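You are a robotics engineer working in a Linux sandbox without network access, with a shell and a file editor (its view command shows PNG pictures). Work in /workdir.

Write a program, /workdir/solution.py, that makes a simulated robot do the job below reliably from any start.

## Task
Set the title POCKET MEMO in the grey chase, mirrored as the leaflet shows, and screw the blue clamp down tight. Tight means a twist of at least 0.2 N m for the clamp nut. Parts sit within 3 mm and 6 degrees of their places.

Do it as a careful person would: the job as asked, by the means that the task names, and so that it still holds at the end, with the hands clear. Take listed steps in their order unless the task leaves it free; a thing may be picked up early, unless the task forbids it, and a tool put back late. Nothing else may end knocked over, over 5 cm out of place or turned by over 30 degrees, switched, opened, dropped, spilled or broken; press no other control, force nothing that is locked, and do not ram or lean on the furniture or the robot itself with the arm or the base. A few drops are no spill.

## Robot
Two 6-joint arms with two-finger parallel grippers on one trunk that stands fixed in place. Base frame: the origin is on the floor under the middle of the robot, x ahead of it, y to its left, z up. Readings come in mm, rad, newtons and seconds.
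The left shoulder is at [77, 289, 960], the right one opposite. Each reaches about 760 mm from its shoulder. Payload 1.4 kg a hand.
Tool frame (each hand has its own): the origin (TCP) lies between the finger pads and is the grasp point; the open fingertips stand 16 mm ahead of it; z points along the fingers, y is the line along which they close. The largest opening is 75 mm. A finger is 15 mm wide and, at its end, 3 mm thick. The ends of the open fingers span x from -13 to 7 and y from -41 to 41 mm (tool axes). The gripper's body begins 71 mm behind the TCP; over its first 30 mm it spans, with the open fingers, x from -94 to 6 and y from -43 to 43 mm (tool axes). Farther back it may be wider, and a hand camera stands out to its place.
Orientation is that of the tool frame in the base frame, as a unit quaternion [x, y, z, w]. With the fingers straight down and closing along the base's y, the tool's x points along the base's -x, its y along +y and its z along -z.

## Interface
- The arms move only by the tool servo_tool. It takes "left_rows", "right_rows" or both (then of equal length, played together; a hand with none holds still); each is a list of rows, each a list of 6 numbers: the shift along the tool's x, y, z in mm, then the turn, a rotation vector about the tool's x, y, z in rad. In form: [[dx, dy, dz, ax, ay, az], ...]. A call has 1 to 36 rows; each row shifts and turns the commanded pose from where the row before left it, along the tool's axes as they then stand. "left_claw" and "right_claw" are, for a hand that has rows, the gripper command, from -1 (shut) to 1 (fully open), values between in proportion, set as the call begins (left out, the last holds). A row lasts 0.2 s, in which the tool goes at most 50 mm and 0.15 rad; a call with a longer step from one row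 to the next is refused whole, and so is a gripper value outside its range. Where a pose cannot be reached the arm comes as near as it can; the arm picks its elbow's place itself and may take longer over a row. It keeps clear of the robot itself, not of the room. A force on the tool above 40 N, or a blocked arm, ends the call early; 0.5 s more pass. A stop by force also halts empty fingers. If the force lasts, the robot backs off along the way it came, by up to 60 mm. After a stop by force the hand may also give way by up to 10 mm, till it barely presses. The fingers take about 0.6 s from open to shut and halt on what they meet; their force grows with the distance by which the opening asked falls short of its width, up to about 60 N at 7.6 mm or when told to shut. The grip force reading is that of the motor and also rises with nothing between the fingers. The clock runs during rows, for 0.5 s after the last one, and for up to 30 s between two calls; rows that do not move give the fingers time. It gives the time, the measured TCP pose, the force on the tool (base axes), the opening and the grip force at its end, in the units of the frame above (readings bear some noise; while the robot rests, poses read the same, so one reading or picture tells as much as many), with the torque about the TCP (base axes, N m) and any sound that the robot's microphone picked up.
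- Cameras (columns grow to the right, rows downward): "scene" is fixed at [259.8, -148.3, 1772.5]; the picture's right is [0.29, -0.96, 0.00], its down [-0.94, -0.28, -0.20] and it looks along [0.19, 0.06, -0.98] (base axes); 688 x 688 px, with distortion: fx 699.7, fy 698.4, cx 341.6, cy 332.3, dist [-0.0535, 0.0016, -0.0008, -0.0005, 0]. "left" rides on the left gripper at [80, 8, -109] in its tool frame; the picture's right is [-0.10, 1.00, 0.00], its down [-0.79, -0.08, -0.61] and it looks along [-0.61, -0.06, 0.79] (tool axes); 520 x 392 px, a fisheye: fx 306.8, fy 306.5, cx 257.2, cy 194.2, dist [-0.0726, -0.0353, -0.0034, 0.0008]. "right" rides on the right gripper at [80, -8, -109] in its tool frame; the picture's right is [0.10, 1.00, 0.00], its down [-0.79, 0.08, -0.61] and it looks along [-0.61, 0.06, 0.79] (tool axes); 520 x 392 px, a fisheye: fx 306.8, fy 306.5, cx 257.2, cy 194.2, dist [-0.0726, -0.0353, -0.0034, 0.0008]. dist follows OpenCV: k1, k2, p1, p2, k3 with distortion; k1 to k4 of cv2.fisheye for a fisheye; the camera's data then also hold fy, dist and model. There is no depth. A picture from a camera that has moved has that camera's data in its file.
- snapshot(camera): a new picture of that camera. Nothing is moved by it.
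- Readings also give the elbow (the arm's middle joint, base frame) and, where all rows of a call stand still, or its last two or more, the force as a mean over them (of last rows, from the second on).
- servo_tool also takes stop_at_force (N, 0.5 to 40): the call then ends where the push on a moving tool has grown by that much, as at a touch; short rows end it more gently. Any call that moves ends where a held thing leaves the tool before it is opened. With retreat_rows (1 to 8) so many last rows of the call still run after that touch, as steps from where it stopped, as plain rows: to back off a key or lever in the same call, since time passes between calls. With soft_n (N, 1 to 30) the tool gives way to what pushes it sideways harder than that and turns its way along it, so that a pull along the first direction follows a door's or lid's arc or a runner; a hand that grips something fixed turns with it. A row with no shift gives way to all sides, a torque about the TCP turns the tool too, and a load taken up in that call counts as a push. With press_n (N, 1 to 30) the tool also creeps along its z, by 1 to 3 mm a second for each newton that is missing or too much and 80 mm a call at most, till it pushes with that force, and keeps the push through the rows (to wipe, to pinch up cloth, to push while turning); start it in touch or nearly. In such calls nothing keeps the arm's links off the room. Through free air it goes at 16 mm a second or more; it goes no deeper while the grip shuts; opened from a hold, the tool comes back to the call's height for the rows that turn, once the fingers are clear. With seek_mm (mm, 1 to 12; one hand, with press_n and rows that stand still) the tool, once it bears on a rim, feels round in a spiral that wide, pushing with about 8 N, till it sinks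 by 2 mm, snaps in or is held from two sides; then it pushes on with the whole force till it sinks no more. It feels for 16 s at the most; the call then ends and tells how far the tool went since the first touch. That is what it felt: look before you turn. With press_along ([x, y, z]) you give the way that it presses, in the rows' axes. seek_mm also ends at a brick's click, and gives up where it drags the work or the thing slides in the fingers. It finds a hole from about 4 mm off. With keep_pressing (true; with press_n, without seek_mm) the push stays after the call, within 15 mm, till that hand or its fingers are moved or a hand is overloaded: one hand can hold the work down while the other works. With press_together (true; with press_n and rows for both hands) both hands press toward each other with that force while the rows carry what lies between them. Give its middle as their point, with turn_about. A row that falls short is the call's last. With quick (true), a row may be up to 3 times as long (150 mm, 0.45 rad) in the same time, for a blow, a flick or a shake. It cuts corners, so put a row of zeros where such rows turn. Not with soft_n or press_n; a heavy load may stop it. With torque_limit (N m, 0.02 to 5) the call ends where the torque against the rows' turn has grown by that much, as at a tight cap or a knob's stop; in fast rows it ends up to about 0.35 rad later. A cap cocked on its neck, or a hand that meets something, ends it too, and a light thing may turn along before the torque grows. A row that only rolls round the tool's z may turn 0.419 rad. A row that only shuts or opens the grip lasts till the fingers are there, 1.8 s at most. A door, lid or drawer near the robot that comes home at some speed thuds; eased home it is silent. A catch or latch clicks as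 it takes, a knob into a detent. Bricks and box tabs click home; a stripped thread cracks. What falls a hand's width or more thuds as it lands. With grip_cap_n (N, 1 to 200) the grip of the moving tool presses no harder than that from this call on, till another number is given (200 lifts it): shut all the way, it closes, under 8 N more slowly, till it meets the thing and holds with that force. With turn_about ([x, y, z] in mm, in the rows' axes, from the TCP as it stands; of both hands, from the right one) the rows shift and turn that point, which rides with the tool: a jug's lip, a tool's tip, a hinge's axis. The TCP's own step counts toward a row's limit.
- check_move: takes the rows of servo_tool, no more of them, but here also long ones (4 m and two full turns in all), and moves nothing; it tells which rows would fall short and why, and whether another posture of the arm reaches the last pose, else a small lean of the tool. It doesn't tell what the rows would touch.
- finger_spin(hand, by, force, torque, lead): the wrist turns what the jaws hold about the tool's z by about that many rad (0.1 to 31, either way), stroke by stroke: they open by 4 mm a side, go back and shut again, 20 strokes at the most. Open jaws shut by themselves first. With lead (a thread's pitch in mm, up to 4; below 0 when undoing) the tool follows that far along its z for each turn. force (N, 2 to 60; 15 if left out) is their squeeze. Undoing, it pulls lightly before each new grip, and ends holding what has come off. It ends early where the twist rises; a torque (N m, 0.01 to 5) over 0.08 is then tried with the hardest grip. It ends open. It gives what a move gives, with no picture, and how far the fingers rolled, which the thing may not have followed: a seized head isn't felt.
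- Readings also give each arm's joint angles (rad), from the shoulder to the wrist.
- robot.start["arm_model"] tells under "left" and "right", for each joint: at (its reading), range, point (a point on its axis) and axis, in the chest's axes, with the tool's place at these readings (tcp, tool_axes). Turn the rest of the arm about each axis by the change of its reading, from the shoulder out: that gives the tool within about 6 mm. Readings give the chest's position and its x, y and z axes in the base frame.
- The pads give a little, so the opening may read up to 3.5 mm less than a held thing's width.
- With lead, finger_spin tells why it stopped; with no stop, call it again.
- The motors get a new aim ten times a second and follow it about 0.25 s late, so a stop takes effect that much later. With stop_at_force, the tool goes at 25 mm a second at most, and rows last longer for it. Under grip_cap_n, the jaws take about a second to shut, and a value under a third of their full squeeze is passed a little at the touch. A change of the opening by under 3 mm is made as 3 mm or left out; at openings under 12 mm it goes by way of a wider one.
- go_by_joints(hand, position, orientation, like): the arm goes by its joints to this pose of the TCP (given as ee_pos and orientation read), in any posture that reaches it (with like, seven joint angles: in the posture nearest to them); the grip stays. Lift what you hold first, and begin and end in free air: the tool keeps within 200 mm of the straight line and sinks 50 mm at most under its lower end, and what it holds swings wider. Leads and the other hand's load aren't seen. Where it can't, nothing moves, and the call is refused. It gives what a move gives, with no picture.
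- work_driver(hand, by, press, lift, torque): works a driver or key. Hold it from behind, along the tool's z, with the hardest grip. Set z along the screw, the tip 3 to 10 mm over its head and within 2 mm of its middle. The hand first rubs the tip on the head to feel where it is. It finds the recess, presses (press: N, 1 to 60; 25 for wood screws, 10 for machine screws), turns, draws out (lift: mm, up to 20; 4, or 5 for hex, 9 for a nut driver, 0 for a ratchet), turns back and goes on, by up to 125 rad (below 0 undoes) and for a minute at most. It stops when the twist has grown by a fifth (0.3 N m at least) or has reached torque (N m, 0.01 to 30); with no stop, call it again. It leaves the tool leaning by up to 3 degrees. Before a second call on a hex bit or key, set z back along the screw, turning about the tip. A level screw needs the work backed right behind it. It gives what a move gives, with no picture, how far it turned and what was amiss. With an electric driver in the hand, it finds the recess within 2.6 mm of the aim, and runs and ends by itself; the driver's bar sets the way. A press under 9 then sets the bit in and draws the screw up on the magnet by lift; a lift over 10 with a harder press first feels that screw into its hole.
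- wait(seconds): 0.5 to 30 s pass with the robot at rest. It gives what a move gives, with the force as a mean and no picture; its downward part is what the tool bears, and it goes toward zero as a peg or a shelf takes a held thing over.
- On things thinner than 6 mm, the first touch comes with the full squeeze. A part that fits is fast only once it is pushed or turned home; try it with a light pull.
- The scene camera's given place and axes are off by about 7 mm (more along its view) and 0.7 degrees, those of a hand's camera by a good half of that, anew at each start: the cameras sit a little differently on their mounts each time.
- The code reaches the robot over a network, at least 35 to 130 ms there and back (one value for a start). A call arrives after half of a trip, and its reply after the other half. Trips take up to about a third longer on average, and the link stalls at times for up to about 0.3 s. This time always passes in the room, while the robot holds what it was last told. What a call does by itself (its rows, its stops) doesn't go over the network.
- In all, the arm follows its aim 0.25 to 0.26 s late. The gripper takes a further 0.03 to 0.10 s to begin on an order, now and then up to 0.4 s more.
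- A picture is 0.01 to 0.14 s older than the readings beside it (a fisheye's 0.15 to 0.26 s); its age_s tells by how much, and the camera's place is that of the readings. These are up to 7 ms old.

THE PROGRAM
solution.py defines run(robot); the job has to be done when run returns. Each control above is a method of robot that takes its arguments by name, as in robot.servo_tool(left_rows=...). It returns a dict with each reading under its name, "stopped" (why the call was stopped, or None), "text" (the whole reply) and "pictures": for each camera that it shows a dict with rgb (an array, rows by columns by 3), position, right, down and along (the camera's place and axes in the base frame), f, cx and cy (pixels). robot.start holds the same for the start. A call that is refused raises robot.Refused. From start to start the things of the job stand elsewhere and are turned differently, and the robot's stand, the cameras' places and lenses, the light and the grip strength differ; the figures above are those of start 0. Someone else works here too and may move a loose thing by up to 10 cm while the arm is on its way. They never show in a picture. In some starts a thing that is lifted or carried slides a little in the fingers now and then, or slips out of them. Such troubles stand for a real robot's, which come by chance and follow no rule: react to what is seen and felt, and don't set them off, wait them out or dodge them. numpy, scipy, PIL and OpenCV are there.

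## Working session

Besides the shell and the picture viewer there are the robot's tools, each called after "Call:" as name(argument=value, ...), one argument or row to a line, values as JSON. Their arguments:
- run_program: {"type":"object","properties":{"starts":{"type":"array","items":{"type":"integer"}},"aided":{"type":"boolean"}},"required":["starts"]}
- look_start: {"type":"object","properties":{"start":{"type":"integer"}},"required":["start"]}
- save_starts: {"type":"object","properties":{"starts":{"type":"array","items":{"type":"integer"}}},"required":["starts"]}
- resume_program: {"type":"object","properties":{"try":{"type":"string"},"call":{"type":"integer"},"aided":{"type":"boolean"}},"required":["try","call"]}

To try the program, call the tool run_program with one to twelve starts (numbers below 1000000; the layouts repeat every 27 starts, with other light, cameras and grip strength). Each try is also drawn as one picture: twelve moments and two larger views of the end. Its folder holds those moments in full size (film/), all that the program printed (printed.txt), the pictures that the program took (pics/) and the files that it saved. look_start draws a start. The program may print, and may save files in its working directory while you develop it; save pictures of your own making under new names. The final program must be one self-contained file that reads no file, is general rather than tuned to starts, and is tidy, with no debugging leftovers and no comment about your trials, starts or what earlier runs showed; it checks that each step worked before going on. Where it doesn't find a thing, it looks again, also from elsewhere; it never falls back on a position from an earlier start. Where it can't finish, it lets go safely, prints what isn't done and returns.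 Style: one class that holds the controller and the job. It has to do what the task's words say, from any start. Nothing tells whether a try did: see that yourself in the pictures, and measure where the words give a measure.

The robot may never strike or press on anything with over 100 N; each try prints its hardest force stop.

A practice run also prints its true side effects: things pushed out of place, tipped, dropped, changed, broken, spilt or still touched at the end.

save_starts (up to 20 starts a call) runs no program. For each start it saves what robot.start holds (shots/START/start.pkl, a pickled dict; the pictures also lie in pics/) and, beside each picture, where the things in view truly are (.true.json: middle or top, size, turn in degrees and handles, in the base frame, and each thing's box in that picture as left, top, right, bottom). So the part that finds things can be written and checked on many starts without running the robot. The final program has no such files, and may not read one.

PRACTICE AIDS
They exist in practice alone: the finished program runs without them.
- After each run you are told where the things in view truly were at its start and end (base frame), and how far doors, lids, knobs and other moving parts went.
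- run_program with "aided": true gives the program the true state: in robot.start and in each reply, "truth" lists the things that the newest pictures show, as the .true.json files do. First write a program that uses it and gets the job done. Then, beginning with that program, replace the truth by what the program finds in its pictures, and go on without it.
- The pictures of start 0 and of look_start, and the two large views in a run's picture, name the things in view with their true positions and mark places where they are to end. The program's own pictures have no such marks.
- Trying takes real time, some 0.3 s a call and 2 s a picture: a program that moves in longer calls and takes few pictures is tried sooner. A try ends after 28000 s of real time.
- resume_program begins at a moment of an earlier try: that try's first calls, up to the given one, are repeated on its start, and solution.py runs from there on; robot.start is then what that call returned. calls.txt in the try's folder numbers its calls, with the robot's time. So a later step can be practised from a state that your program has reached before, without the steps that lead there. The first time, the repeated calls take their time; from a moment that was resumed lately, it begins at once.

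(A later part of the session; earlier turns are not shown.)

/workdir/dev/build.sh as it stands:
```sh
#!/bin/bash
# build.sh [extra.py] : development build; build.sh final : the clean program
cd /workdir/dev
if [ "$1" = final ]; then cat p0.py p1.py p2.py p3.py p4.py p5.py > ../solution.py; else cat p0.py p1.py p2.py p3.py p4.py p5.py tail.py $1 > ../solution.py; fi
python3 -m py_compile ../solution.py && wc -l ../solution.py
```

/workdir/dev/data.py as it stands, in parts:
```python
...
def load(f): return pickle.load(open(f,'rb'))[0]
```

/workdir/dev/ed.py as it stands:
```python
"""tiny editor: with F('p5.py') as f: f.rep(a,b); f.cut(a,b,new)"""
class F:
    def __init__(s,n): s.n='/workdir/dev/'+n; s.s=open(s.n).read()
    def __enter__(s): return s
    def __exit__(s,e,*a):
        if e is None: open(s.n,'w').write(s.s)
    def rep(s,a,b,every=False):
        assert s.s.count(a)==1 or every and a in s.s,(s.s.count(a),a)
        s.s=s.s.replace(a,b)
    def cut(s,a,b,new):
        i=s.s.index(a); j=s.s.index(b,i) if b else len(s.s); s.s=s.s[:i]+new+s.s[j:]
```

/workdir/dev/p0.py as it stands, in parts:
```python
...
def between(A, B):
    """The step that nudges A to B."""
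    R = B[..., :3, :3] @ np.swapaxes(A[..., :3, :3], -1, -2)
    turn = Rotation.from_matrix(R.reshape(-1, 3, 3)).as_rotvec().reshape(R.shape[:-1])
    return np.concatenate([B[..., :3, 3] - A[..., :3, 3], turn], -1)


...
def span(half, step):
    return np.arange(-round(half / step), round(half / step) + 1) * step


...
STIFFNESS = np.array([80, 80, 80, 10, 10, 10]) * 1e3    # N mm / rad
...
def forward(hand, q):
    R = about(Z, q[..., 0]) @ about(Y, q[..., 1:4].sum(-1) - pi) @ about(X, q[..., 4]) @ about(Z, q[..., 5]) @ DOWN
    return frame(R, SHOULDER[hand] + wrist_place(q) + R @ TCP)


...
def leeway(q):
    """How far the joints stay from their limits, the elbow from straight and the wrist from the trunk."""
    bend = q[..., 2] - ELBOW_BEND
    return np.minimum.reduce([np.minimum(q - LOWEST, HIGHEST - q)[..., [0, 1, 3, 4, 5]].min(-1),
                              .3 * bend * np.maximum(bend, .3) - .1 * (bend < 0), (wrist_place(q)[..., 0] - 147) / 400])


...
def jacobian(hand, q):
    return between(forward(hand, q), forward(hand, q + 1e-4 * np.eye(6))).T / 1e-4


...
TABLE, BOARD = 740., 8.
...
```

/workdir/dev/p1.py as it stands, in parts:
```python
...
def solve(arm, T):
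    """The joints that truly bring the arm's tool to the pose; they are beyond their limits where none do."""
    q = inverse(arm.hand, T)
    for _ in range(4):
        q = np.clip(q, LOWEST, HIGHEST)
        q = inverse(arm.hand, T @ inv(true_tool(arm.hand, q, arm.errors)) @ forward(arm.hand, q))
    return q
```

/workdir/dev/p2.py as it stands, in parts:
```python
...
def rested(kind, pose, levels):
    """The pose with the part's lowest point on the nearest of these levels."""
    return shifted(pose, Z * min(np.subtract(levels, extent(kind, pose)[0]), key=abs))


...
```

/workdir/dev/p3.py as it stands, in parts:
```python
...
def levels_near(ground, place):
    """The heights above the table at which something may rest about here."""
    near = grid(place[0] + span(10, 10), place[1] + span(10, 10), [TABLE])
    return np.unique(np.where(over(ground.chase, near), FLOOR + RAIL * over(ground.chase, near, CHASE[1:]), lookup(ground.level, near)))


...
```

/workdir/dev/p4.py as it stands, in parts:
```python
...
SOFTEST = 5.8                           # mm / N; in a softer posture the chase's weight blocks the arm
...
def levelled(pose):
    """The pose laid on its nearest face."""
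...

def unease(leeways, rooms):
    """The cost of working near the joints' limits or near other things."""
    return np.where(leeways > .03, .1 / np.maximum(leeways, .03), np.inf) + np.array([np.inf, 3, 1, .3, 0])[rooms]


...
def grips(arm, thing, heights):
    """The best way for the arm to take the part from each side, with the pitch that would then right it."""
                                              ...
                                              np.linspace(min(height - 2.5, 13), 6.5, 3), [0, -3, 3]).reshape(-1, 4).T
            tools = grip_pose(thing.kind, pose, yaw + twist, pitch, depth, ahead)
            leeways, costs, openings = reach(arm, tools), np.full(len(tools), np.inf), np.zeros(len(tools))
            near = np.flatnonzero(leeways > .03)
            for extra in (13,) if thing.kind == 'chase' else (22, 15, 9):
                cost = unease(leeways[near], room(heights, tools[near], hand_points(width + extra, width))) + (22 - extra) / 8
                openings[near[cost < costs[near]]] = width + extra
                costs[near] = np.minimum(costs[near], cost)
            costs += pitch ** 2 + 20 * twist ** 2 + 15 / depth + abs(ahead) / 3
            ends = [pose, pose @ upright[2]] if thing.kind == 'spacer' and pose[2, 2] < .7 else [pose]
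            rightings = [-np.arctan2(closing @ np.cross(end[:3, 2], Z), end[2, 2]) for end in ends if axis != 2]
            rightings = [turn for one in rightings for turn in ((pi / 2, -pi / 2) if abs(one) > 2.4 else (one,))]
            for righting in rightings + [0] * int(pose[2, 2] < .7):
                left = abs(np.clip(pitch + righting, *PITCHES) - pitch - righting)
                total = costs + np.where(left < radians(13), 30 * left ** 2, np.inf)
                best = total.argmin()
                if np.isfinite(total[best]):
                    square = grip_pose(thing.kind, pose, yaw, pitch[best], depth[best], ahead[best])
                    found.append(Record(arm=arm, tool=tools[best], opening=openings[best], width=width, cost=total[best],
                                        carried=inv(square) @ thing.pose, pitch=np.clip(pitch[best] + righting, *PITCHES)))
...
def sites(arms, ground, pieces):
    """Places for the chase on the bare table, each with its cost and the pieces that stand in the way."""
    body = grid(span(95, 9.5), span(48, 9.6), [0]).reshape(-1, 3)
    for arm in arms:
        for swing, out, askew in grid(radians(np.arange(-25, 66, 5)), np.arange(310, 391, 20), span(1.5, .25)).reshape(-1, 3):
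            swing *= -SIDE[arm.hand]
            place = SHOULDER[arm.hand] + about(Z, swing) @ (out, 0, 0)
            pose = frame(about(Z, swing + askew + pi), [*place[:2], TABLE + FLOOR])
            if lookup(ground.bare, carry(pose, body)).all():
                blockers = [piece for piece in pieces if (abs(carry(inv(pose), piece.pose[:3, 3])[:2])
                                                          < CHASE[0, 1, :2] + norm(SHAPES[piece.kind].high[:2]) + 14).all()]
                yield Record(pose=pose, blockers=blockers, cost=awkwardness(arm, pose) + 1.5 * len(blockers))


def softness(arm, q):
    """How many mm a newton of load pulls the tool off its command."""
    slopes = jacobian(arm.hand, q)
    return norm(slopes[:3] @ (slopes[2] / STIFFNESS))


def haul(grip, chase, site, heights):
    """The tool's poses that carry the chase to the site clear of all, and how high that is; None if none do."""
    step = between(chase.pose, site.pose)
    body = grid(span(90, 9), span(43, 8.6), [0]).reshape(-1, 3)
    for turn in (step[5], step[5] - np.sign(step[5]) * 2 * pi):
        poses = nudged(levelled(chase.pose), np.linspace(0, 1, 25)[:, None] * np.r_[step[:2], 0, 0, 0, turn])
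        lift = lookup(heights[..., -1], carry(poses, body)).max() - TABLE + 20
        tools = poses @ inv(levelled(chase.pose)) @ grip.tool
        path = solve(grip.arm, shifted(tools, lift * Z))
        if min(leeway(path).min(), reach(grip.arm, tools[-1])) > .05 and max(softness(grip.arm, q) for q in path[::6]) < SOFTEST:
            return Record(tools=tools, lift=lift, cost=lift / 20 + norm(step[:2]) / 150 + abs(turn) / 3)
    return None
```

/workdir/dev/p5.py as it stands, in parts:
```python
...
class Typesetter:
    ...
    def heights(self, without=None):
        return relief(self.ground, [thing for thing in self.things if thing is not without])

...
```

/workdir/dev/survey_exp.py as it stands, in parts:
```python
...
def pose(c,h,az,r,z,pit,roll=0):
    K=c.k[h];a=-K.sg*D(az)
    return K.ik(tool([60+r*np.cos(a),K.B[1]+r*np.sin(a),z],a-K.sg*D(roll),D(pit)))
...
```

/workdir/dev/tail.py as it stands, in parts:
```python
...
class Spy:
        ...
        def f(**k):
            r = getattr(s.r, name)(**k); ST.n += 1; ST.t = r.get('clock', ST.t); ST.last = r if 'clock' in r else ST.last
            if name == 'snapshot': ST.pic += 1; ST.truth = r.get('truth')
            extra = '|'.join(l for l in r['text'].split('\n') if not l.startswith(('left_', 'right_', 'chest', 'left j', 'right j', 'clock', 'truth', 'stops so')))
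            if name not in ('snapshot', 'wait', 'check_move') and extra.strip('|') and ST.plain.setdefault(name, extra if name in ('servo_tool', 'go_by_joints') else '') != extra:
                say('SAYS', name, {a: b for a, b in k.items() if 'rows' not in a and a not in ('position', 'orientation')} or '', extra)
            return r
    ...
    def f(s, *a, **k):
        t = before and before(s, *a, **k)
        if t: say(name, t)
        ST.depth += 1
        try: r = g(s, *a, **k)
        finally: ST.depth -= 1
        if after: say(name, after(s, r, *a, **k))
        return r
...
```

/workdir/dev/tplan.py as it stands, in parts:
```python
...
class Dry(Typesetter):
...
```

```bash
cd /workdir/dev; python3 - <<'E'
from ed import F
with F('p0.py') as f:
    f.rep("    return between(forward(hand, q), forward(hand, q + 1e-4 * np.eye(6))).T / 1e-4",
          "    q = q[..., None, :]\n    return np.swapaxes(between(forward(hand, q), forward(hand, q + 1e-4 * np.eye(6))), -1, -2) / 1e-4")
with F('p4.py') as f:
    f.cut("def softness(arm, q):","def haul(","")
    f.rep("def unease(",'''def softness(arm, q):
    """How many mm a newton of load pulls the tool off its command."""
    slopes = jacobian(arm.hand, q)[..., :3, :]
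    return norm((slopes * slopes[..., 2:, :] / STIFFNESS).sum(-1), axis=-1)


def unease(''')
    f.rep("max(softness(grip.arm, q) for q in path[::6]) < SOFTEST","softness(grip.arm, path).max() < SOFTEST")
    f.rep("            costs += pitch ** 2 + 20 * twist ** 2 + 15 / depth + abs(ahead) / 3\n",
          "            costs += pitch ** 2 + 20 * twist ** 2 + 15 / depth + abs(ahead) / 3\n            if thing.kind == 'chase':\n                costs += 2 * np.maximum(softness(arm, solve(arm, tools)) - 4, 0) ** 2\n")
E
sed -n '/^def haul/,$p' p4.py | head -5; timeout 570 python3 tplan.py
```

```text
def haul(grip, chase, site, heights):
    """The tool's poses that carry the chase to the site clear of all, and how high that is; None if none do."""
    step = between(chase.pose, site.pose)
    body = grid(span(90, 9), span(43, 8.6), [0]).reshape(-1, 3)
    for turn in (step[5], step[5] - np.sign(step[5]) * 2 * pi):
0 17 22s CHASEr(soft 4.9 lift 43) Pr! Or! id Cr3 Cr! Kr1 Kr! Er1 Er! Tr2 Tr! spr! Mr2 Mr! El2 Er! Ml2 Mr! Or! spr4 spr! clr3 clr! nur2 nur!
1 17 21s CHASEl(soft 4.1 lift 42) Pr! Or! Cr2 Cr! Kl1 Kr! Er! Tl1 Tr! spl2 spr! Ml2 Mr! Er2 Er! Ml2 Mr! Ol2 Or! spl2 spr! clr! nur2 nur!
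3 15 14s CHASEr(soft 4.0 lift 39) id Pl2 Pl! id Or4 Ol! Cl2 Cl! Kl2 Kl! Er2 El! Tr2 Tl! spl! Ml2 Ml! Er3 El! id FAIL no M is in sight
5 17 16s CHASEl(soft 3.3 lift 43) Pl3 Pl! Ol! Cr2 Cl! Kl2 Kl! El2 El! Tl! spr2 spl! Ml2 Ml! El2 El! Mr2 Ml! Ol1 Ol! spr4 spl! cll! nul!
7 17 19s FAIL the chase can't be brought within reach
10 17 12s CHASEr(soft 3.2 lift 20) Pr3 Pr! Or2 Or! Cr2 Cr! Kr2 Kr! Er! Tl4 Tr! spr! Mr! Er! Ml2 Mr! id Or4 Or1 Or! spr2 spr! clr2 clr! nur!
11 17 17s CHASEr(soft 4.1 lift 39) Pr2 Pr! Or1 Or! Cr! Kl2 Kr! Er2 Er! Tr2 Tr! spr2 spr! Mr2 Mr! El1 Er! Mr2 Mr! Or2 Or! spl2 spr! clr! nur!
12 15 26s Mr2 CHASEl(soft 4.0 lift 43) Pr! Or1 Or! Cl1 Cr! Kl2 Kr! Er2 Er! Tl2 Tr! spr! Mr! Er1 Er! Ml2 Mr! id Ol5 Or! spl1 spr! cll2 clr! FAIL no nut is in sight
15 17 19s CHASEr(soft 4.2 lift 42) Pr1 Pr! Or2 Or! Cr2 Cr! Kl2 Kr! Er1 Er! id Tl4 Tr4 Tr! spr! Mr! Er2 Er! Ml1 Mr! Ol2 Or! spr2 spr! clr2 clr! nur!
16 17 20s CHASEr(soft 4.1 lift 32) Pr2 Pl! Or2 Ol! Cr2 Cl! Kr2 Kl! El2 El! Tl! spr1 spl! Ml2 Ml! Er2 El! Ml2 Ml! Ol3 Ol! spr2 spl! cll2 cll! nur2 nul!
17 17 13s CHASEl(soft 3.7 lift 20) Pr2 Pr! Or! Cr2 Cr! Kl2 Kr! Er! Tr! spr! Mr2 Mr! Er! Ml2 Mr! id Or9 Or! spr2 spr! cll2 clr! nur!
19 17 15s Pl2 Pl! Or1 Ol! Cr2 Cl! Kl! El! Tl3 Tl! spl! Ml2 Ml! El! Ml2 Ml! Ol2 Ol! spl2 spl! cll2 cll! nur2 nul!
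22 17 13s CHASEl(soft 3.6 lift 42) Pr11 Pr! Or2 Or! Cr! Kl1 Kr! Er1 Er! Tl1 Tr! spr! Mr! Er2 Er! Mr2 Mr! Ol2 Or! spl2 spr! cll2 clr! nur!
23 16 6s Pr1 Pl! Ol1 Ol! Cl! Kl2 Kl! El! Tl2 Tl! spl2 spl! Ml! El! Ml2 Ml! Ol2 Ol! spl2 spl! clr3 cll! nul!
24 17 13s CHASEr(soft 3.1 lift 20) Pl2 Pl! Ol1 Ol! Cl2 Cl! Kl! El1 El! Tl2 Tl! spl! Mr2 Ml! Er2 El! id Ml3 Ml4 Ml! Ol1 Ol! spr1 spl! cll2 cll! nul!
25 17 16s CHASEl(soft 3.4 lift 32) Pr2 Pl! Ol2 Ol! Cl2 Cl! Kl2 Kl! El2 El! id id Tl4 Tl! spl! Ml! El3 El! Ml2 Ml! Ol2 Ol! spl2 spl! clr3 cll! nul!
26 17 23s CHASEl(soft 3.9 lift 20) Pl2 Pl! Ol2 Ol! Cr2 Cl! Kl1 Kl! El! id Tl2 Tl3 Tl! spl! Ml2 Ml! El2 El! Mr1 Ml! Ol2 Ol! spr2 spl! clr2 cll! nul2 nul!
```

```bash
cd /workdir/dev; python3 - <<'E'
from ed import F
with F('p4.py') as f: f.rep("span(1.5, .25)","span(3, .25)")
E
timeout 570 python3 tplan.py 7; ./build.sh
```

```text
7 17 35s FAIL the chase can't be brought within reach
1982 ../solution.py
```

Call:
run_program(
  starts=[19,16],
  aided=true,
)

```text
start 19: the program ran to its end; ended at 132 s after 101 calls; force stops 0; side effects: type p1 is still touched; picture: runs/026_start19/film.png
truly, at the start (base frame, mm): type chase middle [378.0, 57.0, 755.0], turned 138.0 degrees; letter p block middle [476.0, -63.0, 752.0], turned -131.0 degrees; letter o block middle [518.0, -220.0, 760.0], turned -112.0 degrees; letter c block middle [508.0, -22.0, 752.0], turned 62.0 degrees; letter k block middle [529.0, 238.0, 760.0], turned 87.0 degrees; letter e block middle [487.0, 126.0, 752.0], turned -175.0 degrees; letter t block middle [642.0, -22.0, 752.0], turned -26.0 degrees; type spacer middle [361.0, 224.0, 750.0], turned 8.0 degrees; letter m block middle [634.0, 162.0, 752.0], turned -8.0 degrees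; letter e block middle [326.0, -71.0, 752.0], turned 118.0 degrees; letter m block middle [348.0, -163.0, 752.0], turned 55.0 degrees; letter o block middle [489.0, 34.0, 752.0], turned -74.0 degrees; type spacer middle [502.0, 78.0, 750.0], turned -76.0 degrees; line clamp middle [580.0, 63.0, 750.0], turned -53.0 degrees; clamp nut middle [594.0, -30.0, 746.0], turned 106.0 degrees; letter r block middle [495.0, 230.0, 760.0], turned -90.0 degrees
truly, at the end (base frame, mm): type chase middle [378.0, 57.0, 755.0], turned 138.0 degrees; letter p block middle [380.0, 39.0, 797.0], turned 138.0 degrees; letter o block middle [518.0, -220.0, 760.0], turned -112.0 degrees; letter c block middle [508.0, -22.0, 752.0], turned 62.0 degrees; letter k block middle [529.0, 238.0, 760.0], turned 87.0 degrees; letter e block middle [487.0, 126.0, 752.0], turned -175.0 degrees; letter t block middle [642.0, -22.0, 752.0], turned -26.0 degrees; type spacer middle [361.0, 224.0, 750.0], turned 8.0 degrees; letter m block middle [634.0, 162.0, 752.0], turned -8.0 degrees; letter e block middle [326.0, -71.0, 752.0], turned 118.0 degrees; letter m block middle [348.0, -163.0, 752.0], turned 55.0 degrees; letter o block middle [554.0, 21.0, 752.0], turned -79.0 degrees; type spacer middle [502.0, 78.0, 750.0], turned -76.0 degrees; line clamp middle [580.0, 63.0, 750.0], turned -53.0 degrees; clamp nut middle [594.0, -30.0, 746.0], turned 106.0 degrees; letter r block middle [495.0, 230.0, 760.0], turned -90.0 degrees

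start 16: the program ran to its end; ended at 89 s after 65 calls; force stops 0; side effects: none; picture: runs/026_start16/film.png
truly, at the start (base frame, mm): type chase middle [423.0, -14.0, 755.0], turned -7.0 degrees; letter p block middle [455.0, -360.0, 760.0], turned -122.0 degrees; letter o block middle [573.0, -240.0, 752.0], turned -113.0 degrees; letter c block middle [576.0, -323.0, 752.0], turned 38.0 degrees; letter k block middle [592.0, -42.0, 752.0], turned -178.0 degrees; letter e block middle [620.0, 83.0, 752.0], turned 76.0 degrees; letter t block middle [429.0, 196.0, 760.0], turned 99.0 degrees; type spacer middle [406.0, -233.0, 758.0], turned -53.0 degrees; letter m block middle [388.0, -96.0, 752.0], turned -51.0 degrees; letter e block middle [667.0, -207.0, 752.0], turned 19.0 degrees; letter m block middle [335.0, -157.0, 752.0], turned 105.0 degrees; letter o block middle [646.0, -1.0, 752.0], turned 153.0 degrees; type spacer middle [538.0, -14.0, 750.0], turned -169.0 degrees; line clamp middle [452.0, -133.0, 750.0], turned -63.0 degrees; clamp nut middle [524.0, -172.0, 746.0], turned 59.0 degrees; letter f block middle [402.0, -349.0, 760.0], turned -98.0 degrees
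truly, at the end (base frame, mm): type chase middle [423.0, -14.0, 755.0], turned -7.0 degrees; letter p block middle [455.0, -360.0, 760.0], turned -122.0 degrees; letter o block middle [573.0, -240.0, 752.0], turned -113.0 degrees; letter c block middle [576.0, -323.0, 752.0], turned 38.0 degrees; letter k block middle [592.0, -42.0, 752.0], turned -178.0 degrees; letter e block middle [620.0, 83.0, 752.0], turned 76.0 degrees; letter t block middle [429.0, 196.0, 760.0], turned 99.0 degrees; type spacer middle [406.0, -233.0, 758.0], turned -53.0 degrees; letter m block middle [388.0, -96.0, 752.0], turned -51.0 degrees; letter e block middle [667.0, -207.0, 752.0], turned 19.0 degrees; letter m block middle [335.0, -157.0, 752.0], turned 105.0 degrees; letter o block middle [646.0, -1.0, 752.0], turned 153.0 degrees; type spacer middle [538.0, -14.0, 750.0], turned -169.0 degrees; line clamp middle [452.0, -133.0, 750.0], turned -63.0 degrees; clamp nut middle [524.0, -172.0, 746.0], turned 59.0 degrees; letter r block middle [471.0, 135.0, 760.0], turned -86.0 degrees
```

```bash
cd /workdir/dev; tail -12 /workdir/runs/026_start19/dev.txt | cut -c1-250; tail -12 /workdir/runs/026_start16/dev.txt | cut -c1-250
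```

```text
    try: r = g(s, *a, **k)
             ~^^^^^^^^^^^^
  File "solution.py", line 1500, in track
    settled = rested(thing.kind, levelled(guess), TABLE + (0 if thing is self.chase else levels_near(self.ground, guess[:3, 3])))
  File "solution.py", line 631, in rested
    return shifted(pose, Z * min(np.subtract(levels, extent(kind, pose)[0]), key=abs))
                             ~~~^^^^^^^^^^^^^^^^^^^^^^^^^^^^^^^^^^^^^^^^^^^^^^^^^^^^^
TypeError: 'numpy.float64' object is not iterable

  132 p034 END real 118 s cpu 20 calls 101 [array([[ -8., -30., -15.,  -4., -10., -13.],
       [  8.,  23.,   8.,   8.,  10.,  13.]]), array([[ -8., -22., -16., -10., -10., -13.],
       [  8.,  22.,  16.,  10.,  10.,  13.]])]
    try: r = g(s, *a, **k)
             ~^^^^^^^^^^^^
  File "solution.py", line 1500, in track
    settled = rested(thing.kind, levelled(guess), TABLE + (0 if thing is self.chase else levels_near(self.ground, guess[:3, 3])))
  File "solution.py", line 631, in rested
    return shifted(pose, Z * min(np.subtract(levels, extent(kind, pose)[0]), key=abs))
                             ~~~^^^^^^^^^^^^^^^^^^^^^^^^^^^^^^^^^^^^^^^^^^^^^^^^^^^^^
TypeError: 'numpy.float64' object is not iterable

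   89 p025 END real 85 s cpu 24 calls 65 [array([[ -8., -22., -16., -10., -10., -13.],
       [  8.,  22.,  16.,  10.,  10.,  13.]]), array([[ -8., -22., -16., -10., -10., -13.],
       [  8.,  22.,  16.,  10.,  10.,  13.]])]
```

```bash
cd /workdir/dev; python3 - <<'E'
from ed import F
with F('p5.py') as f:
    f.rep("""            settled = rested(thing.kind, levelled(guess), TABLE + (0 if thing is self.chase else levels_near(self.ground, guess[:3, 3])))
""","""            levels = np.zeros(1) if thing is self.chase else levels_near(self.ground, guess[:3, 3])
            settled = rested(thing.kind, levelled(guess), TABLE + levels)
""")
E
./build.sh; cat > a.py <<'E'
from tplan import *
things,g,arms=pickle.load(open('plans.pkl','rb'))[7]
d=Dry(things,g,arms)
print([(t.kind,t.pose[:3,3].round()) for t in things])
h=d.heights(d.chase)
for a in arms:
    for gr in grips(a,d.chase,h): print(a.hand,gr.cost,np.degrees(gr.pitch),softness(a,solve(a,gr.tool)),leeway(solve(a,gr.tool)),solve(a,gr.tool))
S=sorted(sites(arms,g,things[1:]),key=lambda s:s.cost);print(len(S))
E
python3 a.py
```

```text
1983 ../solution.py
[('chase', array([535., -63., 753.])), ('clamp', array([516.,  36., 750.])), ('C', array([ 467., -225.,  760.])), ('K', array([629., 117., 752.])), ('M', array([ 485., -140.,  752.])), ('R', array([489., 183., 760.])), ('P', array([410.,  46., 751.])), ('E', array([298., -49., 752.])), ('M', array([ 337., -207.,  752.])), ('F', array([ 466., -311.,  759.])), ('O', array([ 589., -142.,  752.])), ('E', array([367.,  46., 751.])), ('nut', array([364., -63., 746.])), ('spacer', array([449.,  44., 750.])), ('O', array([266., 116., 751.])), ('spacer', array([514., 113., 758.])), ('block', array([ 454., -168.,  748.]))]
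left 36.53653507775903 39.377361356135545 8.031211970796555 0.12974571781178798 [-0.7   1.19  0.9   0.51  0.35  0.54]
right 7.278460357738575 15.377361356135548 4.943919960857352 0.0629586475764732 [ 0.45  1.23  0.7   0.99 -0.12 -0.53]
1810
```

Call:
run_program(
  starts=[19,16],
  aided=true,
)

```text
start 19: the program ran to its end; ended at 1560 s after 1113 calls; force stops 0; side effects: type clamp is still touched; picture: runs/027_start19/film.png
truly, at the start (base frame, mm): type chase middle [378.0, 57.0, 755.0], turned 138.0 degrees; letter p block middle [476.0, -63.0, 752.0], turned -131.0 degrees; letter o block middle [518.0, -220.0, 760.0], turned -112.0 degrees; letter c block middle [508.0, -22.0, 752.0], turned 62.0 degrees; letter k block middle [529.0, 238.0, 760.0], turned 87.0 degrees; letter e block middle [487.0, 126.0, 752.0], turned -175.0 degrees; letter t block middle [642.0, -22.0, 752.0], turned -26.0 degrees; type spacer middle [361.0, 224.0, 750.0], turned 8.0 degrees; letter m block middle [634.0, 162.0, 752.0], turned -8.0 degrees; letter e block middle [326.0, -71.0, 752.0], turned 118.0 degrees; letter m block middle [348.0, -163.0, 752.0], turned 55.0 degrees; letter o block middle [489.0, 34.0, 752.0], turned -74.0 degrees; type spacer middle [502.0, 78.0, 750.0], turned -76.0 degrees; line clamp middle [580.0, 63.0, 750.0], turned -53.0 degrees; clamp nut middle [594.0, -30.0, 746.0], turned 106.0 degrees; letter r block middle [495.0, 230.0, 760.0], turned -90.0 degrees
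truly, at the end (base frame, mm): type chase middle [378.0, 57.0, 755.0], turned 138.0 degrees; letter p block middle [319.0, 88.0, 766.0], turned 138.0 degrees; letter o block middle [329.0, 80.0, 766.0], turned 138.0 degrees; letter c block middle [339.0, 71.0, 766.0], turned 138.0 degrees; letter k block middle [349.0, 62.0, 766.0], turned 138.0 degrees; letter e block middle [359.0, 95.0, 766.0], turned 138.0 degrees; letter t block middle [367.0, 45.0, 766.0], turned 138.0 degrees; type spacer middle [339.0, 113.0, 764.0], turned -42.0 degrees; letter m block middle [369.0, 86.0, 766.0], turned 138.0 degrees; letter e block middle [358.0, 54.0, 766.0], turned 138.0 degrees; letter m block middle [349.0, 104.0, 766.0], turned 138.0 degrees; letter o block middle [380.0, 76.0, 766.0], turned 138.0 degrees; type spacer middle [389.0, 68.0, 764.0], turned 138.0 degrees; line clamp middle [407.0, 26.0, 824.0], turned 137.0 degrees; clamp nut middle [594.0, -30.0, 746.0], turned 106.0 degrees; type board middle [470.0, -178.0, 746.0], turned -88.0 degrees
Trying again: stopped in row 8 (left hand): the held thing left the tool; the commanded pose is now the measured one
Trying again: stopped in row 8 (left hand): the held thing left the tool; the commanded pose is now the measured one
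Trying again: the chase is not where it was
Trying again: the chase is not where it was
Trying again: no clamp is in sight
Trying again: the chase is not where it was
Trying again: there is no room for the clamp

start 16: the program ran to its end; ended at 1408 s after 1009 calls; force stops 0; side effects: type clamp is still touched; picture: runs/027_start16/film.png
truly, at the start (base frame, mm): type chase middle [423.0, -14.0, 755.0], turned -7.0 degrees; letter p block middle [455.0, -360.0, 760.0], turned -122.0 degrees; letter o block middle [573.0, -240.0, 752.0], turned -113.0 degrees; letter c block middle [576.0, -323.0, 752.0], turned 38.0 degrees; letter k block middle [592.0, -42.0, 752.0], turned -178.0 degrees; letter e block middle [620.0, 83.0, 752.0], turned 76.0 degrees; letter t block middle [429.0, 196.0, 760.0], turned 99.0 degrees; type spacer middle [406.0, -233.0, 758.0], turned -53.0 degrees; letter m block middle [388.0, -96.0, 752.0], turned -51.0 degrees; letter e block middle [667.0, -207.0, 752.0], turned 19.0 degrees; letter m block middle [335.0, -157.0, 752.0], turned 105.0 degrees; letter o block middle [646.0, -1.0, 752.0], turned 153.0 degrees; type spacer middle [538.0, -14.0, 750.0], turned -169.0 degrees; line clamp middle [452.0, -133.0, 750.0], turned -63.0 degrees; clamp nut middle [524.0, -172.0, 746.0], turned 59.0 degrees; letter f block middle [402.0, -349.0, 760.0], turned -98.0 degrees
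truly, at the end (base frame, mm): type chase middle [293.0, 69.0, 755.0], turned 135.0 degrees; letter p block middle [236.0, 104.0, 766.0], turned 135.0 degrees; letter o block middle [245.0, 95.0, 766.0], turned 135.0 degrees; letter c block middle [255.0, 85.0, 766.0], turned 135.0 degrees; letter k block middle [264.0, 76.0, 766.0], turned 135.0 degrees; letter e block middle [273.0, 67.0, 766.0], turned 135.0 degrees; letter t block middle [282.0, 58.0, 766.0], turned 135.0 degrees; type spacer middle [258.0, 127.0, 764.0], turned 135.0 degrees; letter m block middle [286.0, 98.0, 766.0], turned 135.0 degrees; letter e block middle [276.0, 108.0, 766.0], turned 135.0 degrees; letter m block middle [266.0, 118.0, 766.0], turned 135.0 degrees; letter o block middle [296.0, 88.0, 766.0], turned 135.0 degrees; type spacer middle [305.0, 79.0, 764.0], turned 135.0 degrees; line clamp middle [323.0, 37.0, 819.0], turned 135.0 degrees; clamp nut middle [524.0, -172.0, 746.0], turned 59.0 degrees; letter f block middle [402.0, -349.0, 760.0], turned -98.0 degrees
Trying again: the chase is not where it was
Trying again: the E is not where it was
Trying again: the spacer is not in its seat
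Trying again: the chase is not where it was
Trying again: there is no room for the clamp
Trying again: there is no room for the clamp
Trying again: there is no room for the clamp
```

```bash
cd /workdir/dev; ./d 027 19 | grep "OFF\|TROUBLE\|SAYS\|====\|find_all"; echo; ./d 027 16 | grep "OFF\|TROUBLE\|SAYS\|====\|find_all"
```

```text
59 p024 find_all call 60
59 p024 fill P ======== call 60
91 p026 SAYS servo_tool stopped in row 8 (left hand): the held thing left the tool; the commanded pose is now the measured one
93 p026 TROUBLE stopped in row 8 (left hand): the held thing left the tool; the commanded pose is now the measured one lastfit 0.65/122
176 p053 find_all call 143
176 p053 fill P ======== call 143
263 p063 confirm P OFF [-1.1 -1.2 -0.0|0.1 0.0 0.3]
263 p063 fill O ======== call 190
355 p076 confirm O OFF [-1.2 0.5 0.1|0.1 -0.1 -0.2]
355 p076 fill C ======== call 251
436 p087 confirm C OFF [-1.0 -1.1 0.0|-0.3 -0.1 0.1]
436 p087 fill K ======== call 305
472 p092 confirm K OFF [-1.3 0.6 0.0|-0.0 0.0 0.4]
472 p092 fill E ======== call 331
513 p098 confirm E OFF [-1.9 -1.2 0.1|0.1 0.1 0.2]
513 p098 fill T ======== call 361
599 p111 confirm T OFF [-1.2 0.4 0.2|-0.0 0.1 0.2]
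599 p111 fill spacer ======== call 421
635 p116 confirm spacer OFF [-1.0 -0.1 0.1|0.0 0.0 0.6]
635 p116 fill M ======== call 446
717 p129 confirm M OFF [2.3 -0.3 0.1|-0.2 0.1 4.1]
717 p129 fill E ======== call 504
763 p136 confirm E OFF [-1.5 0.4 0.2|0.1 -0.0 0.5]
763 p136 fill M ======== call 537
838 p147 confirm M OFF [-1.1 -1.0 0.4|-0.4 0.1 -0.4]
838 p147 fill O ======== call 587
861 p151 SAYS servo_tool stopped in row 8 (left hand): the held thing left the tool; the commanded pose is now the measured one
862 p151 TROUBLE stopped in row 8 (left hand): the held thing left the tool; the commanded pose is now the measured one lastfit 0.63/126
949 p178 find_all call 681
949 p178 fill O ======== call 681
1039 p189 confirm O OFF [-1.3 -1.1 0.1|-0.2 0.0 0.3]
1039 p189 fill spacer ======== call 732
1111 p200 confirm spacer OFF [-0.9 0.1 0.1|0.0 -0.0 -0.0]
1111 p200 fill clamp ======== call 784
1164 p209 TROUBLE the chase is not where it was lastfit 0.42/99
1260 p238 find_all call 903
1260 p238 fill clamp ======== call 903
1296 p242 TROUBLE the chase is not where it was lastfit 0.40/90
1391 p271 find_all call 1000
1391 p271 fill clamp ======== call 1000
1391 p271 TROUBLE no clamp is in sight lastfit -0.05/131
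1489 p298 find_all call 1072
1489 p298 fill clamp ======== call 1072
1556 p307 TROUBLE the chase is not where it was lastfit 0.50/98
1560 p307 TROUBLE there is no room for the clamp lastfit 0.50/98

51 p024 find_all call 55
113 p027 fill P ======== call 75
189 p038 TROUBLE the chase is not where it was lastfit 0.21/282
276 p067 find_all call 205
321 p070 fill P ======== call 223
361 p076 confirm P OFF [-0.8 -0.0 -0.1|0.1 0.0 -0.2]
361 p076 fill O ======== call 252
444 p088 confirm O OFF [-1.0 0.4 -0.1|-0.1 -0.1 -0.8]
444 p088 fill C ======== call 309
523 p100 confirm C OFF [-0.4 -1.1 0.0|0.1 -0.0 0.6]
523 p100 fill K ======== call 366
599 p111 confirm K OFF [-0.8 0.4 0.0|-0.0 0.0 -0.3]
599 p111 fill E ======== call 419
608 p113 TROUBLE the E is not where it was lastfit 0.33/133
690 p140 find_all call 500
690 p140 fill E ======== call 500
777 p151 confirm E OFF [-0.7 0.3 0.0|0.0 0.0 -0.2]
777 p151 fill T ======== call 551
808 p156 confirm T OFF [-1.1 0.3 0.0|0.1 -0.0 -0.6]
808 p156 fill spacer ======== call 576
886 p166 TROUBLE the spacer is not in its seat lastfit 0.73/43
965 p193 find_all call 698
965 p193 fill spacer ======== call 698
965 p193 fill M ======== call 698
1051 p204 confirm M OFF [-0.9 -0.4 0.3|-0.1 0.1 4.0]
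1051 p204 fill E ======== call 750
1122 p214 confirm E OFF [-1.1 0.2 0.1|-0.0 -0.0 -0.7]
1122 p214 fill M ======== call 798
1187 p224 confirm M OFF [-1.1 -1.0 0.2|-0.2 0.1 0.2]
1187 p224 fill O ======== call 845
1269 p238 confirm O OFF [-0.8 0.3 0.0|0.1 -0.1 0.0]
1269 p238 fill spacer ======== call 908
1339 p248 confirm spacer OFF [-1.1 0.2 0.0|-0.0 -0.0 0.6]
1339 p248 fill clamp ======== call 957
1401 p259 TROUBLE the chase is not where it was lastfit 0.41/95
1405 p259 TROUBLE there is no room for the clamp lastfit 0.41/95
1407 p259 TROUBLE there is no room for the clamp lastfit 0.41/95
1408 p259 TROUBLE there is no room for the clamp lastfit 0.41/95
```

View /workdir/runs/027_start19/film.png

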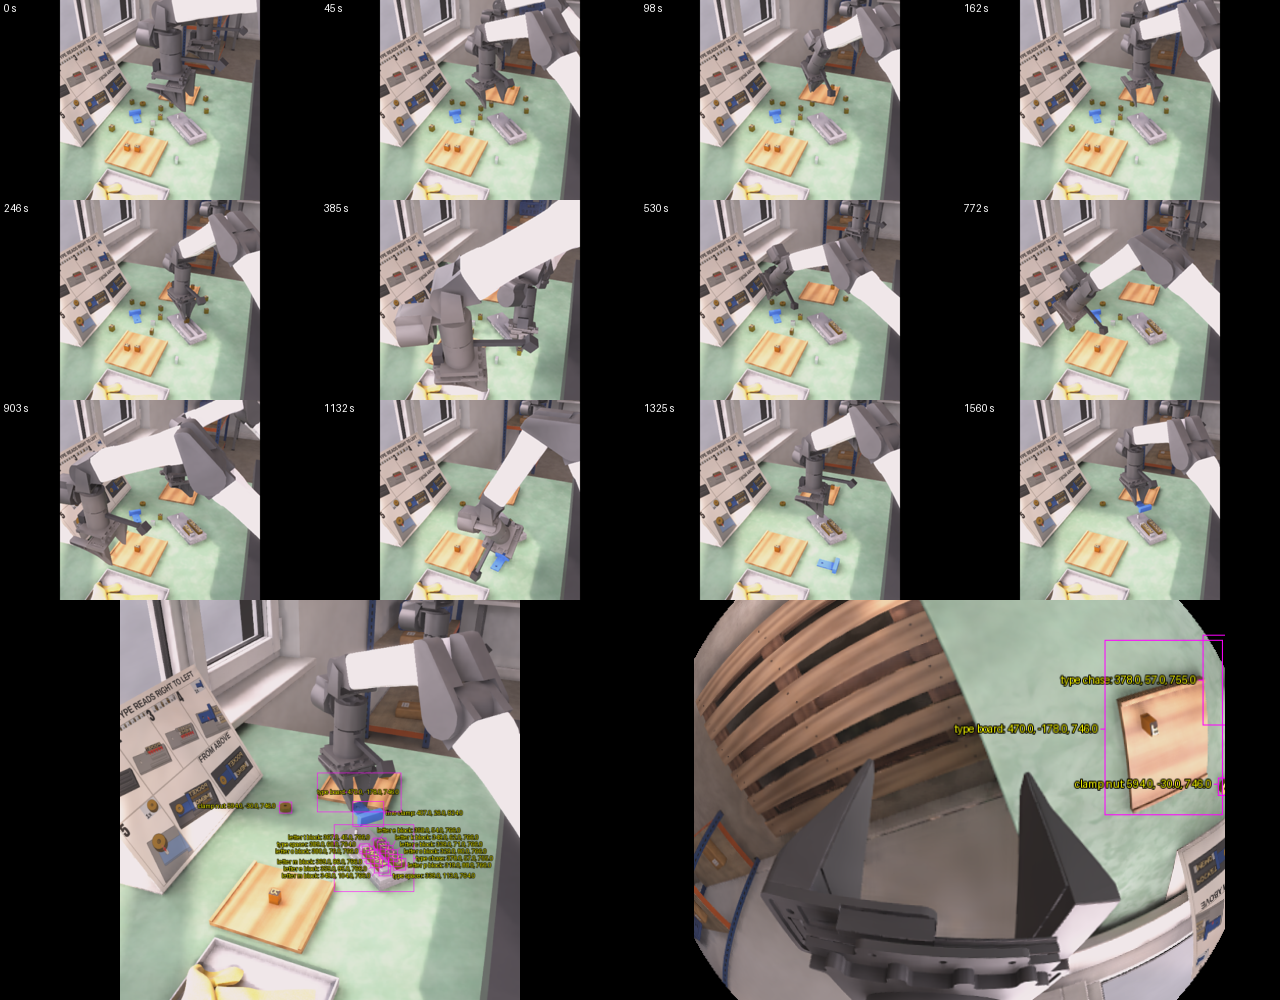

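```bash
cd /workdir/dev; ./d 027 16 24 38 | cut -c1-150; ./d 027 16 67 70;  ./d 027 16 111 113; ./d 027 16 162 166; python3 rv.py 027_start16 38 113 166 204 259 -s 200 -k 2 -c 3
```

```text
51 p024 find_all call 55
51 p024 carry_chase lift 32 to (303.8 56.1 771.9 y-45.0 t15.0)
51 p024 take chase right (423.1 -15.2 752.2 y-7.0 t0.3) tool (428.2 -15.8 771.9 y173.0 t15.0) open 25 cost 3.1 call 55
82 p025 track chase 0.45/318 (423.9 -14.5 752.5 y-6.9 t0.2) T:cha [-0.9 0.5 2.5] y-7 t0
85 p025 glide miss [1.6 0.9 0.6|0.2 -0.3 -0.0]
86 p026 track chase 0.39/267 (424.0 -14.8 752.4 y-7.0 t0.1) T:cha [-1. 0.8 2.6] y-7 t0
91 p026 glide miss [1.0 2.2 8.1|0.6 -0.6 -0.0] load 13.5
93 p026 glide miss [-0.5 -0.3 1.0|-0.1 0.0 0.3] load 16.0
106 p026 glide miss [-2.7 -5.0 -11.6|-1.1 1.1 -0.1] load 16.3
112 p026 glide miss [1.9 1.9 2.6|0.4 -0.3 -0.0]
113 p027 track chase 0.44/313 (305.3 50.4 754.5 y135.0 t0.4) T:cha [ 0.7 -0.4 0.5] y135 t0
113 p027 fill P ======== call 75
113 p027 take P right (455.5 -361.8 759.7 y-120.5 t0.3) tool (454.0 -364.3 775.7 y59.5 t15.0) open 38 cost 1.6 call 75
124 p028 track P 0.70/121 (456.5 -362.7 759.5 y-121.3 t0.2) T:p [-1.5 2.7 0.5] y-122 t0
127 p028 glide miss [1.0 0.2 1.7|0.3 -0.2 0.4]
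129 p029 track P 0.62/116 (455.8 -362.7 759.1 y-121.9 t0.0) T:p [-0.8 2.7 0.9] y-122 t0
131 p029 glide miss [0.7 0.0 1.4|-0.2 -0.4 0.0]
133 p029 glide miss [1.0 0.3 1.3|0.2 -0.2 0.2]
135 p030 track P 0.65/121 (455.7 -362.6 759.1 y-121.7 t0.2) T:p [-0.7 2.6 0.9] y-122 t0
138 p030 glide miss [-0.1 0.3 1.2|0.0 0.1 0.0] load 0.4
139 p031 check_grip 0.72/58 w15.8 at [-0.2 0. 14.3] pitch 14.7 T:p [-0.1 2.5 0.3] y-122 t0
139 p031 put (348.6 168.1 765.4 y-1.6 t14.7)
152 p032 check_grip 0.75/58 w15.8 at [-0.4 0.1 14.7] pitch 14.6 T:p [0.1 1.1 0.1] y179 t1
154 p032 glide miss [0.3 0.3 -0.8|0.2 0.0 -0.2] load 0.4
158 p032 glide miss [-0.1 1.0 0.1|0.2 -0.1 0.1]
159 p033 track P 0.70/121 (352.6 167.6 751.8 y177.9 t0.4) T:p [0.4 0.4 0.2] y178 t0
159 p033 take P left (352.6 167.6 751.8 y177.9 t0.0) tool (355.6 167.5 769.0 y177.9 t0.0) open 32 cost 0.0 call 104
171 p034 track P 0.70/121 (353.2 167.3 751.5 y178.2 t0.2) T:p [-0.2 0.7 0.5] y178 t0
173 p034 glide miss [2.6 -0.8 0.6|-0.0 -0.1 -0.0]
174 p035 track P 0.73/121 (353.7 167.6 751.3 y178.1 t0.2) T:p [-0.7 0.4 0.7] y178 t0
176 p035 glide miss [0.2 -0.1 1.8|-0.2 -0.6 -0.0]
178 p035 glide miss [0.3 -0.3 0.5|-0.1 0.0 0.0]
179 p036 track P 0.70/121 (353.2 167.5 751.2 y178.3 t0.2) T:p [-0.2 0.5 0.8] y178 t0
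182 p036 glide miss [0.2 -0.5 0.4|-0.0 -0.1 -0.1] load 0.4
184 p037 check_grip 0.67/72 w15.6 at [ 3.6 -0. 14.8] pitch 0.3 T:p [ 0.7 0.6 -1.4] y178 t0
189 p038 check_grip 0.69/72 w15.6 at [ 3.3 -0.1 15.3] pitch 0.3 T:p [ 1.4 0.1 -0.3] y135 t0
189 p038 TROUBLE the chase is not where it was lastfit 0.21/282
190 p038 put (327.3 195.8 766.9 y175.7 t0.0)
276 p067 find_all call 205
276 p067 carry_chase lift 20 to (288.9 71.2 772.8 y135.0 t9.0)
276 p067 take chase left (271.5 132.6 752.5 y136.7 t0.7) tool (266.9 137.0 772.8 y136.7 t9.0) open 25 cost 3.0 call 205
303 p068 track chase 0.56/384 (271.8 132.2 753.7 y136.4 t0.6) T:cha [0.2 0.8 1.3] y137 t0
305 p068 glide miss [0.1 -1.1 -0.0|-0.0 0.0 -0.3]
306 p069 track chase 0.46/297 (271.7 132.3 753.4 y136.5 t0.5) T:cha [0.3 0.7 1.6] y137 t0
311 p069 glide miss [-0.1 -0.6 1.3|-0.2 0.1 0.0] load 13.5
315 p069 glide miss [1.8 -1.4 -3.1|-0.4 -0.3 0.2] load 14.3
320 p069 glide miss [-0.0 0.4 0.7|0.0 -0.0 0.1]
321 p070 track chase 0.50/328 (292.8 67.5 753.9 y134.6 t0.6) T:cha [0.2 1.5 1.1] y135 t0
321 p070 fill P ======== call 223
321 p070 take P left (322.2 196.5 751.5 y176.1 t0.0) tool (325.2 196.3 768.7 y176.1 t0.0) open 32 cost 0.0 call 223
599 p111 track chase 0.48/409 (292.5 66.8 753.5 y134.5 t0.1) T:cha [0.5 2.2 1.5] y135 t0
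599 p111 track K 0.55/99 (263.6 73.1 765.0 y134.2 t0.1) T:k [0.4 1.9 1. ] y135 t0
599 p111 confirm K OFF [-0.8 0.4 0.0|-0.0 0.0 -0.3]
599 p111 fill E ======== call 419
599 p111 take E left (620.1 82.4 751.6 y77.5 t0.4) tool (613.3 83.9 766.1 y167.5 t39.0) open 34 cost 2.0 call 419
605 p112 track E 0.68/134 (618.7 83.6 750.8 y75.4 t0.2) T:e [ 1.3 -0.6 1.2] y76 t0
607 p112 glide miss [0.2 0.5 0.9|-0.0 -0.0 0.2]
608 p113 TROUBLE the E is not where it was lastfit 0.33/133
613 p113 glide miss [0.2 0.1 -1.4|0.0 0.0 0.0]
853 p162 track spacer 0.54/67 (323.2 168.1 750.0 y-180.0 t0.1) T:spa [-0.2 0.9 -0. ] y-179 t0
856 p162 glide miss [-1.4 1.2 -0.3|0.3 0.1 0.1]
857 p163 track spacer 0.45/67 (323.5 168.6 750.0 y-178.9 t0.1) T:spa [-0.5 0.4 -0. ] y-179 t0
860 p163 glide miss [-0.6 -0.0 1.0|-0.1 -0.2 -0.1] load 0.2
862 p164 check_grip 0.67/41 w15.6 at [ 5.7 -0.2 18.8] pitch 0.2 T:spa [ 0.1 0.2 -0.6] y-179 t1
866 p165 check_grip 0.41/42 w15.6 at [ 4.7 -0.9 20.1] pitch 0.4 T:spa [0.3 2.3 1. ] y135 t1
866 p165 track chase 0.55/265 (292.4 67.8 752.7 y134.6 t0.2) T:cha [0.6 1.2 2.3] y135 t0
866 p165 sight [-15.2 -10.8 45.3|0.4 -0.1 -0.1]
869 p165 glide miss [-0.3 1.7 -0.6|0.4 0.1 0.1] load 0.2
869 p165 steer to [-13.5 -11.8 14. ] lack [ 1.6 -1. -0.6]
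872 p165 glide miss [-0.4 4.6 -1.4|0.8 0.3 0.3] load 0.2
872 p165 steer to [ 4.5 -19.3 14. ] lack [ 3.8 -3. -1.4]
876 p165 glide miss [-2.7 3.5 -0.8|0.7 0.4 0.1] load 0.2
876 p165 steer to [ 69.6 -15.8 12. ] lack [ 4.6 -0.6 -0.7]
879 p165 glide miss [-0.8 1.5 -0.5|0.4 0.1 0.0] load 0.2
879 p165 steer to [ 67.6 -15.8 10. ] lack [ 1.8 -0.5 -0.4]
884 p165 glide miss [-0.4 0.0 0.2|-0.2 -0.2 -0.0]
886 p166 track chase 0.41/287 (296.0 65.1 754.1 y134.3 t0.2) T:cha [-3. 3.9 0.9] y135 t0
886 p166 track spacer 0.73/43 (258.4 126.1 763.8 y133.6 t0.3) T:spa [-0.4 0.9 0.2] y134 t0
886 p166 TROUBLE the spacer is not in its seat lastfit 0.73/43
```

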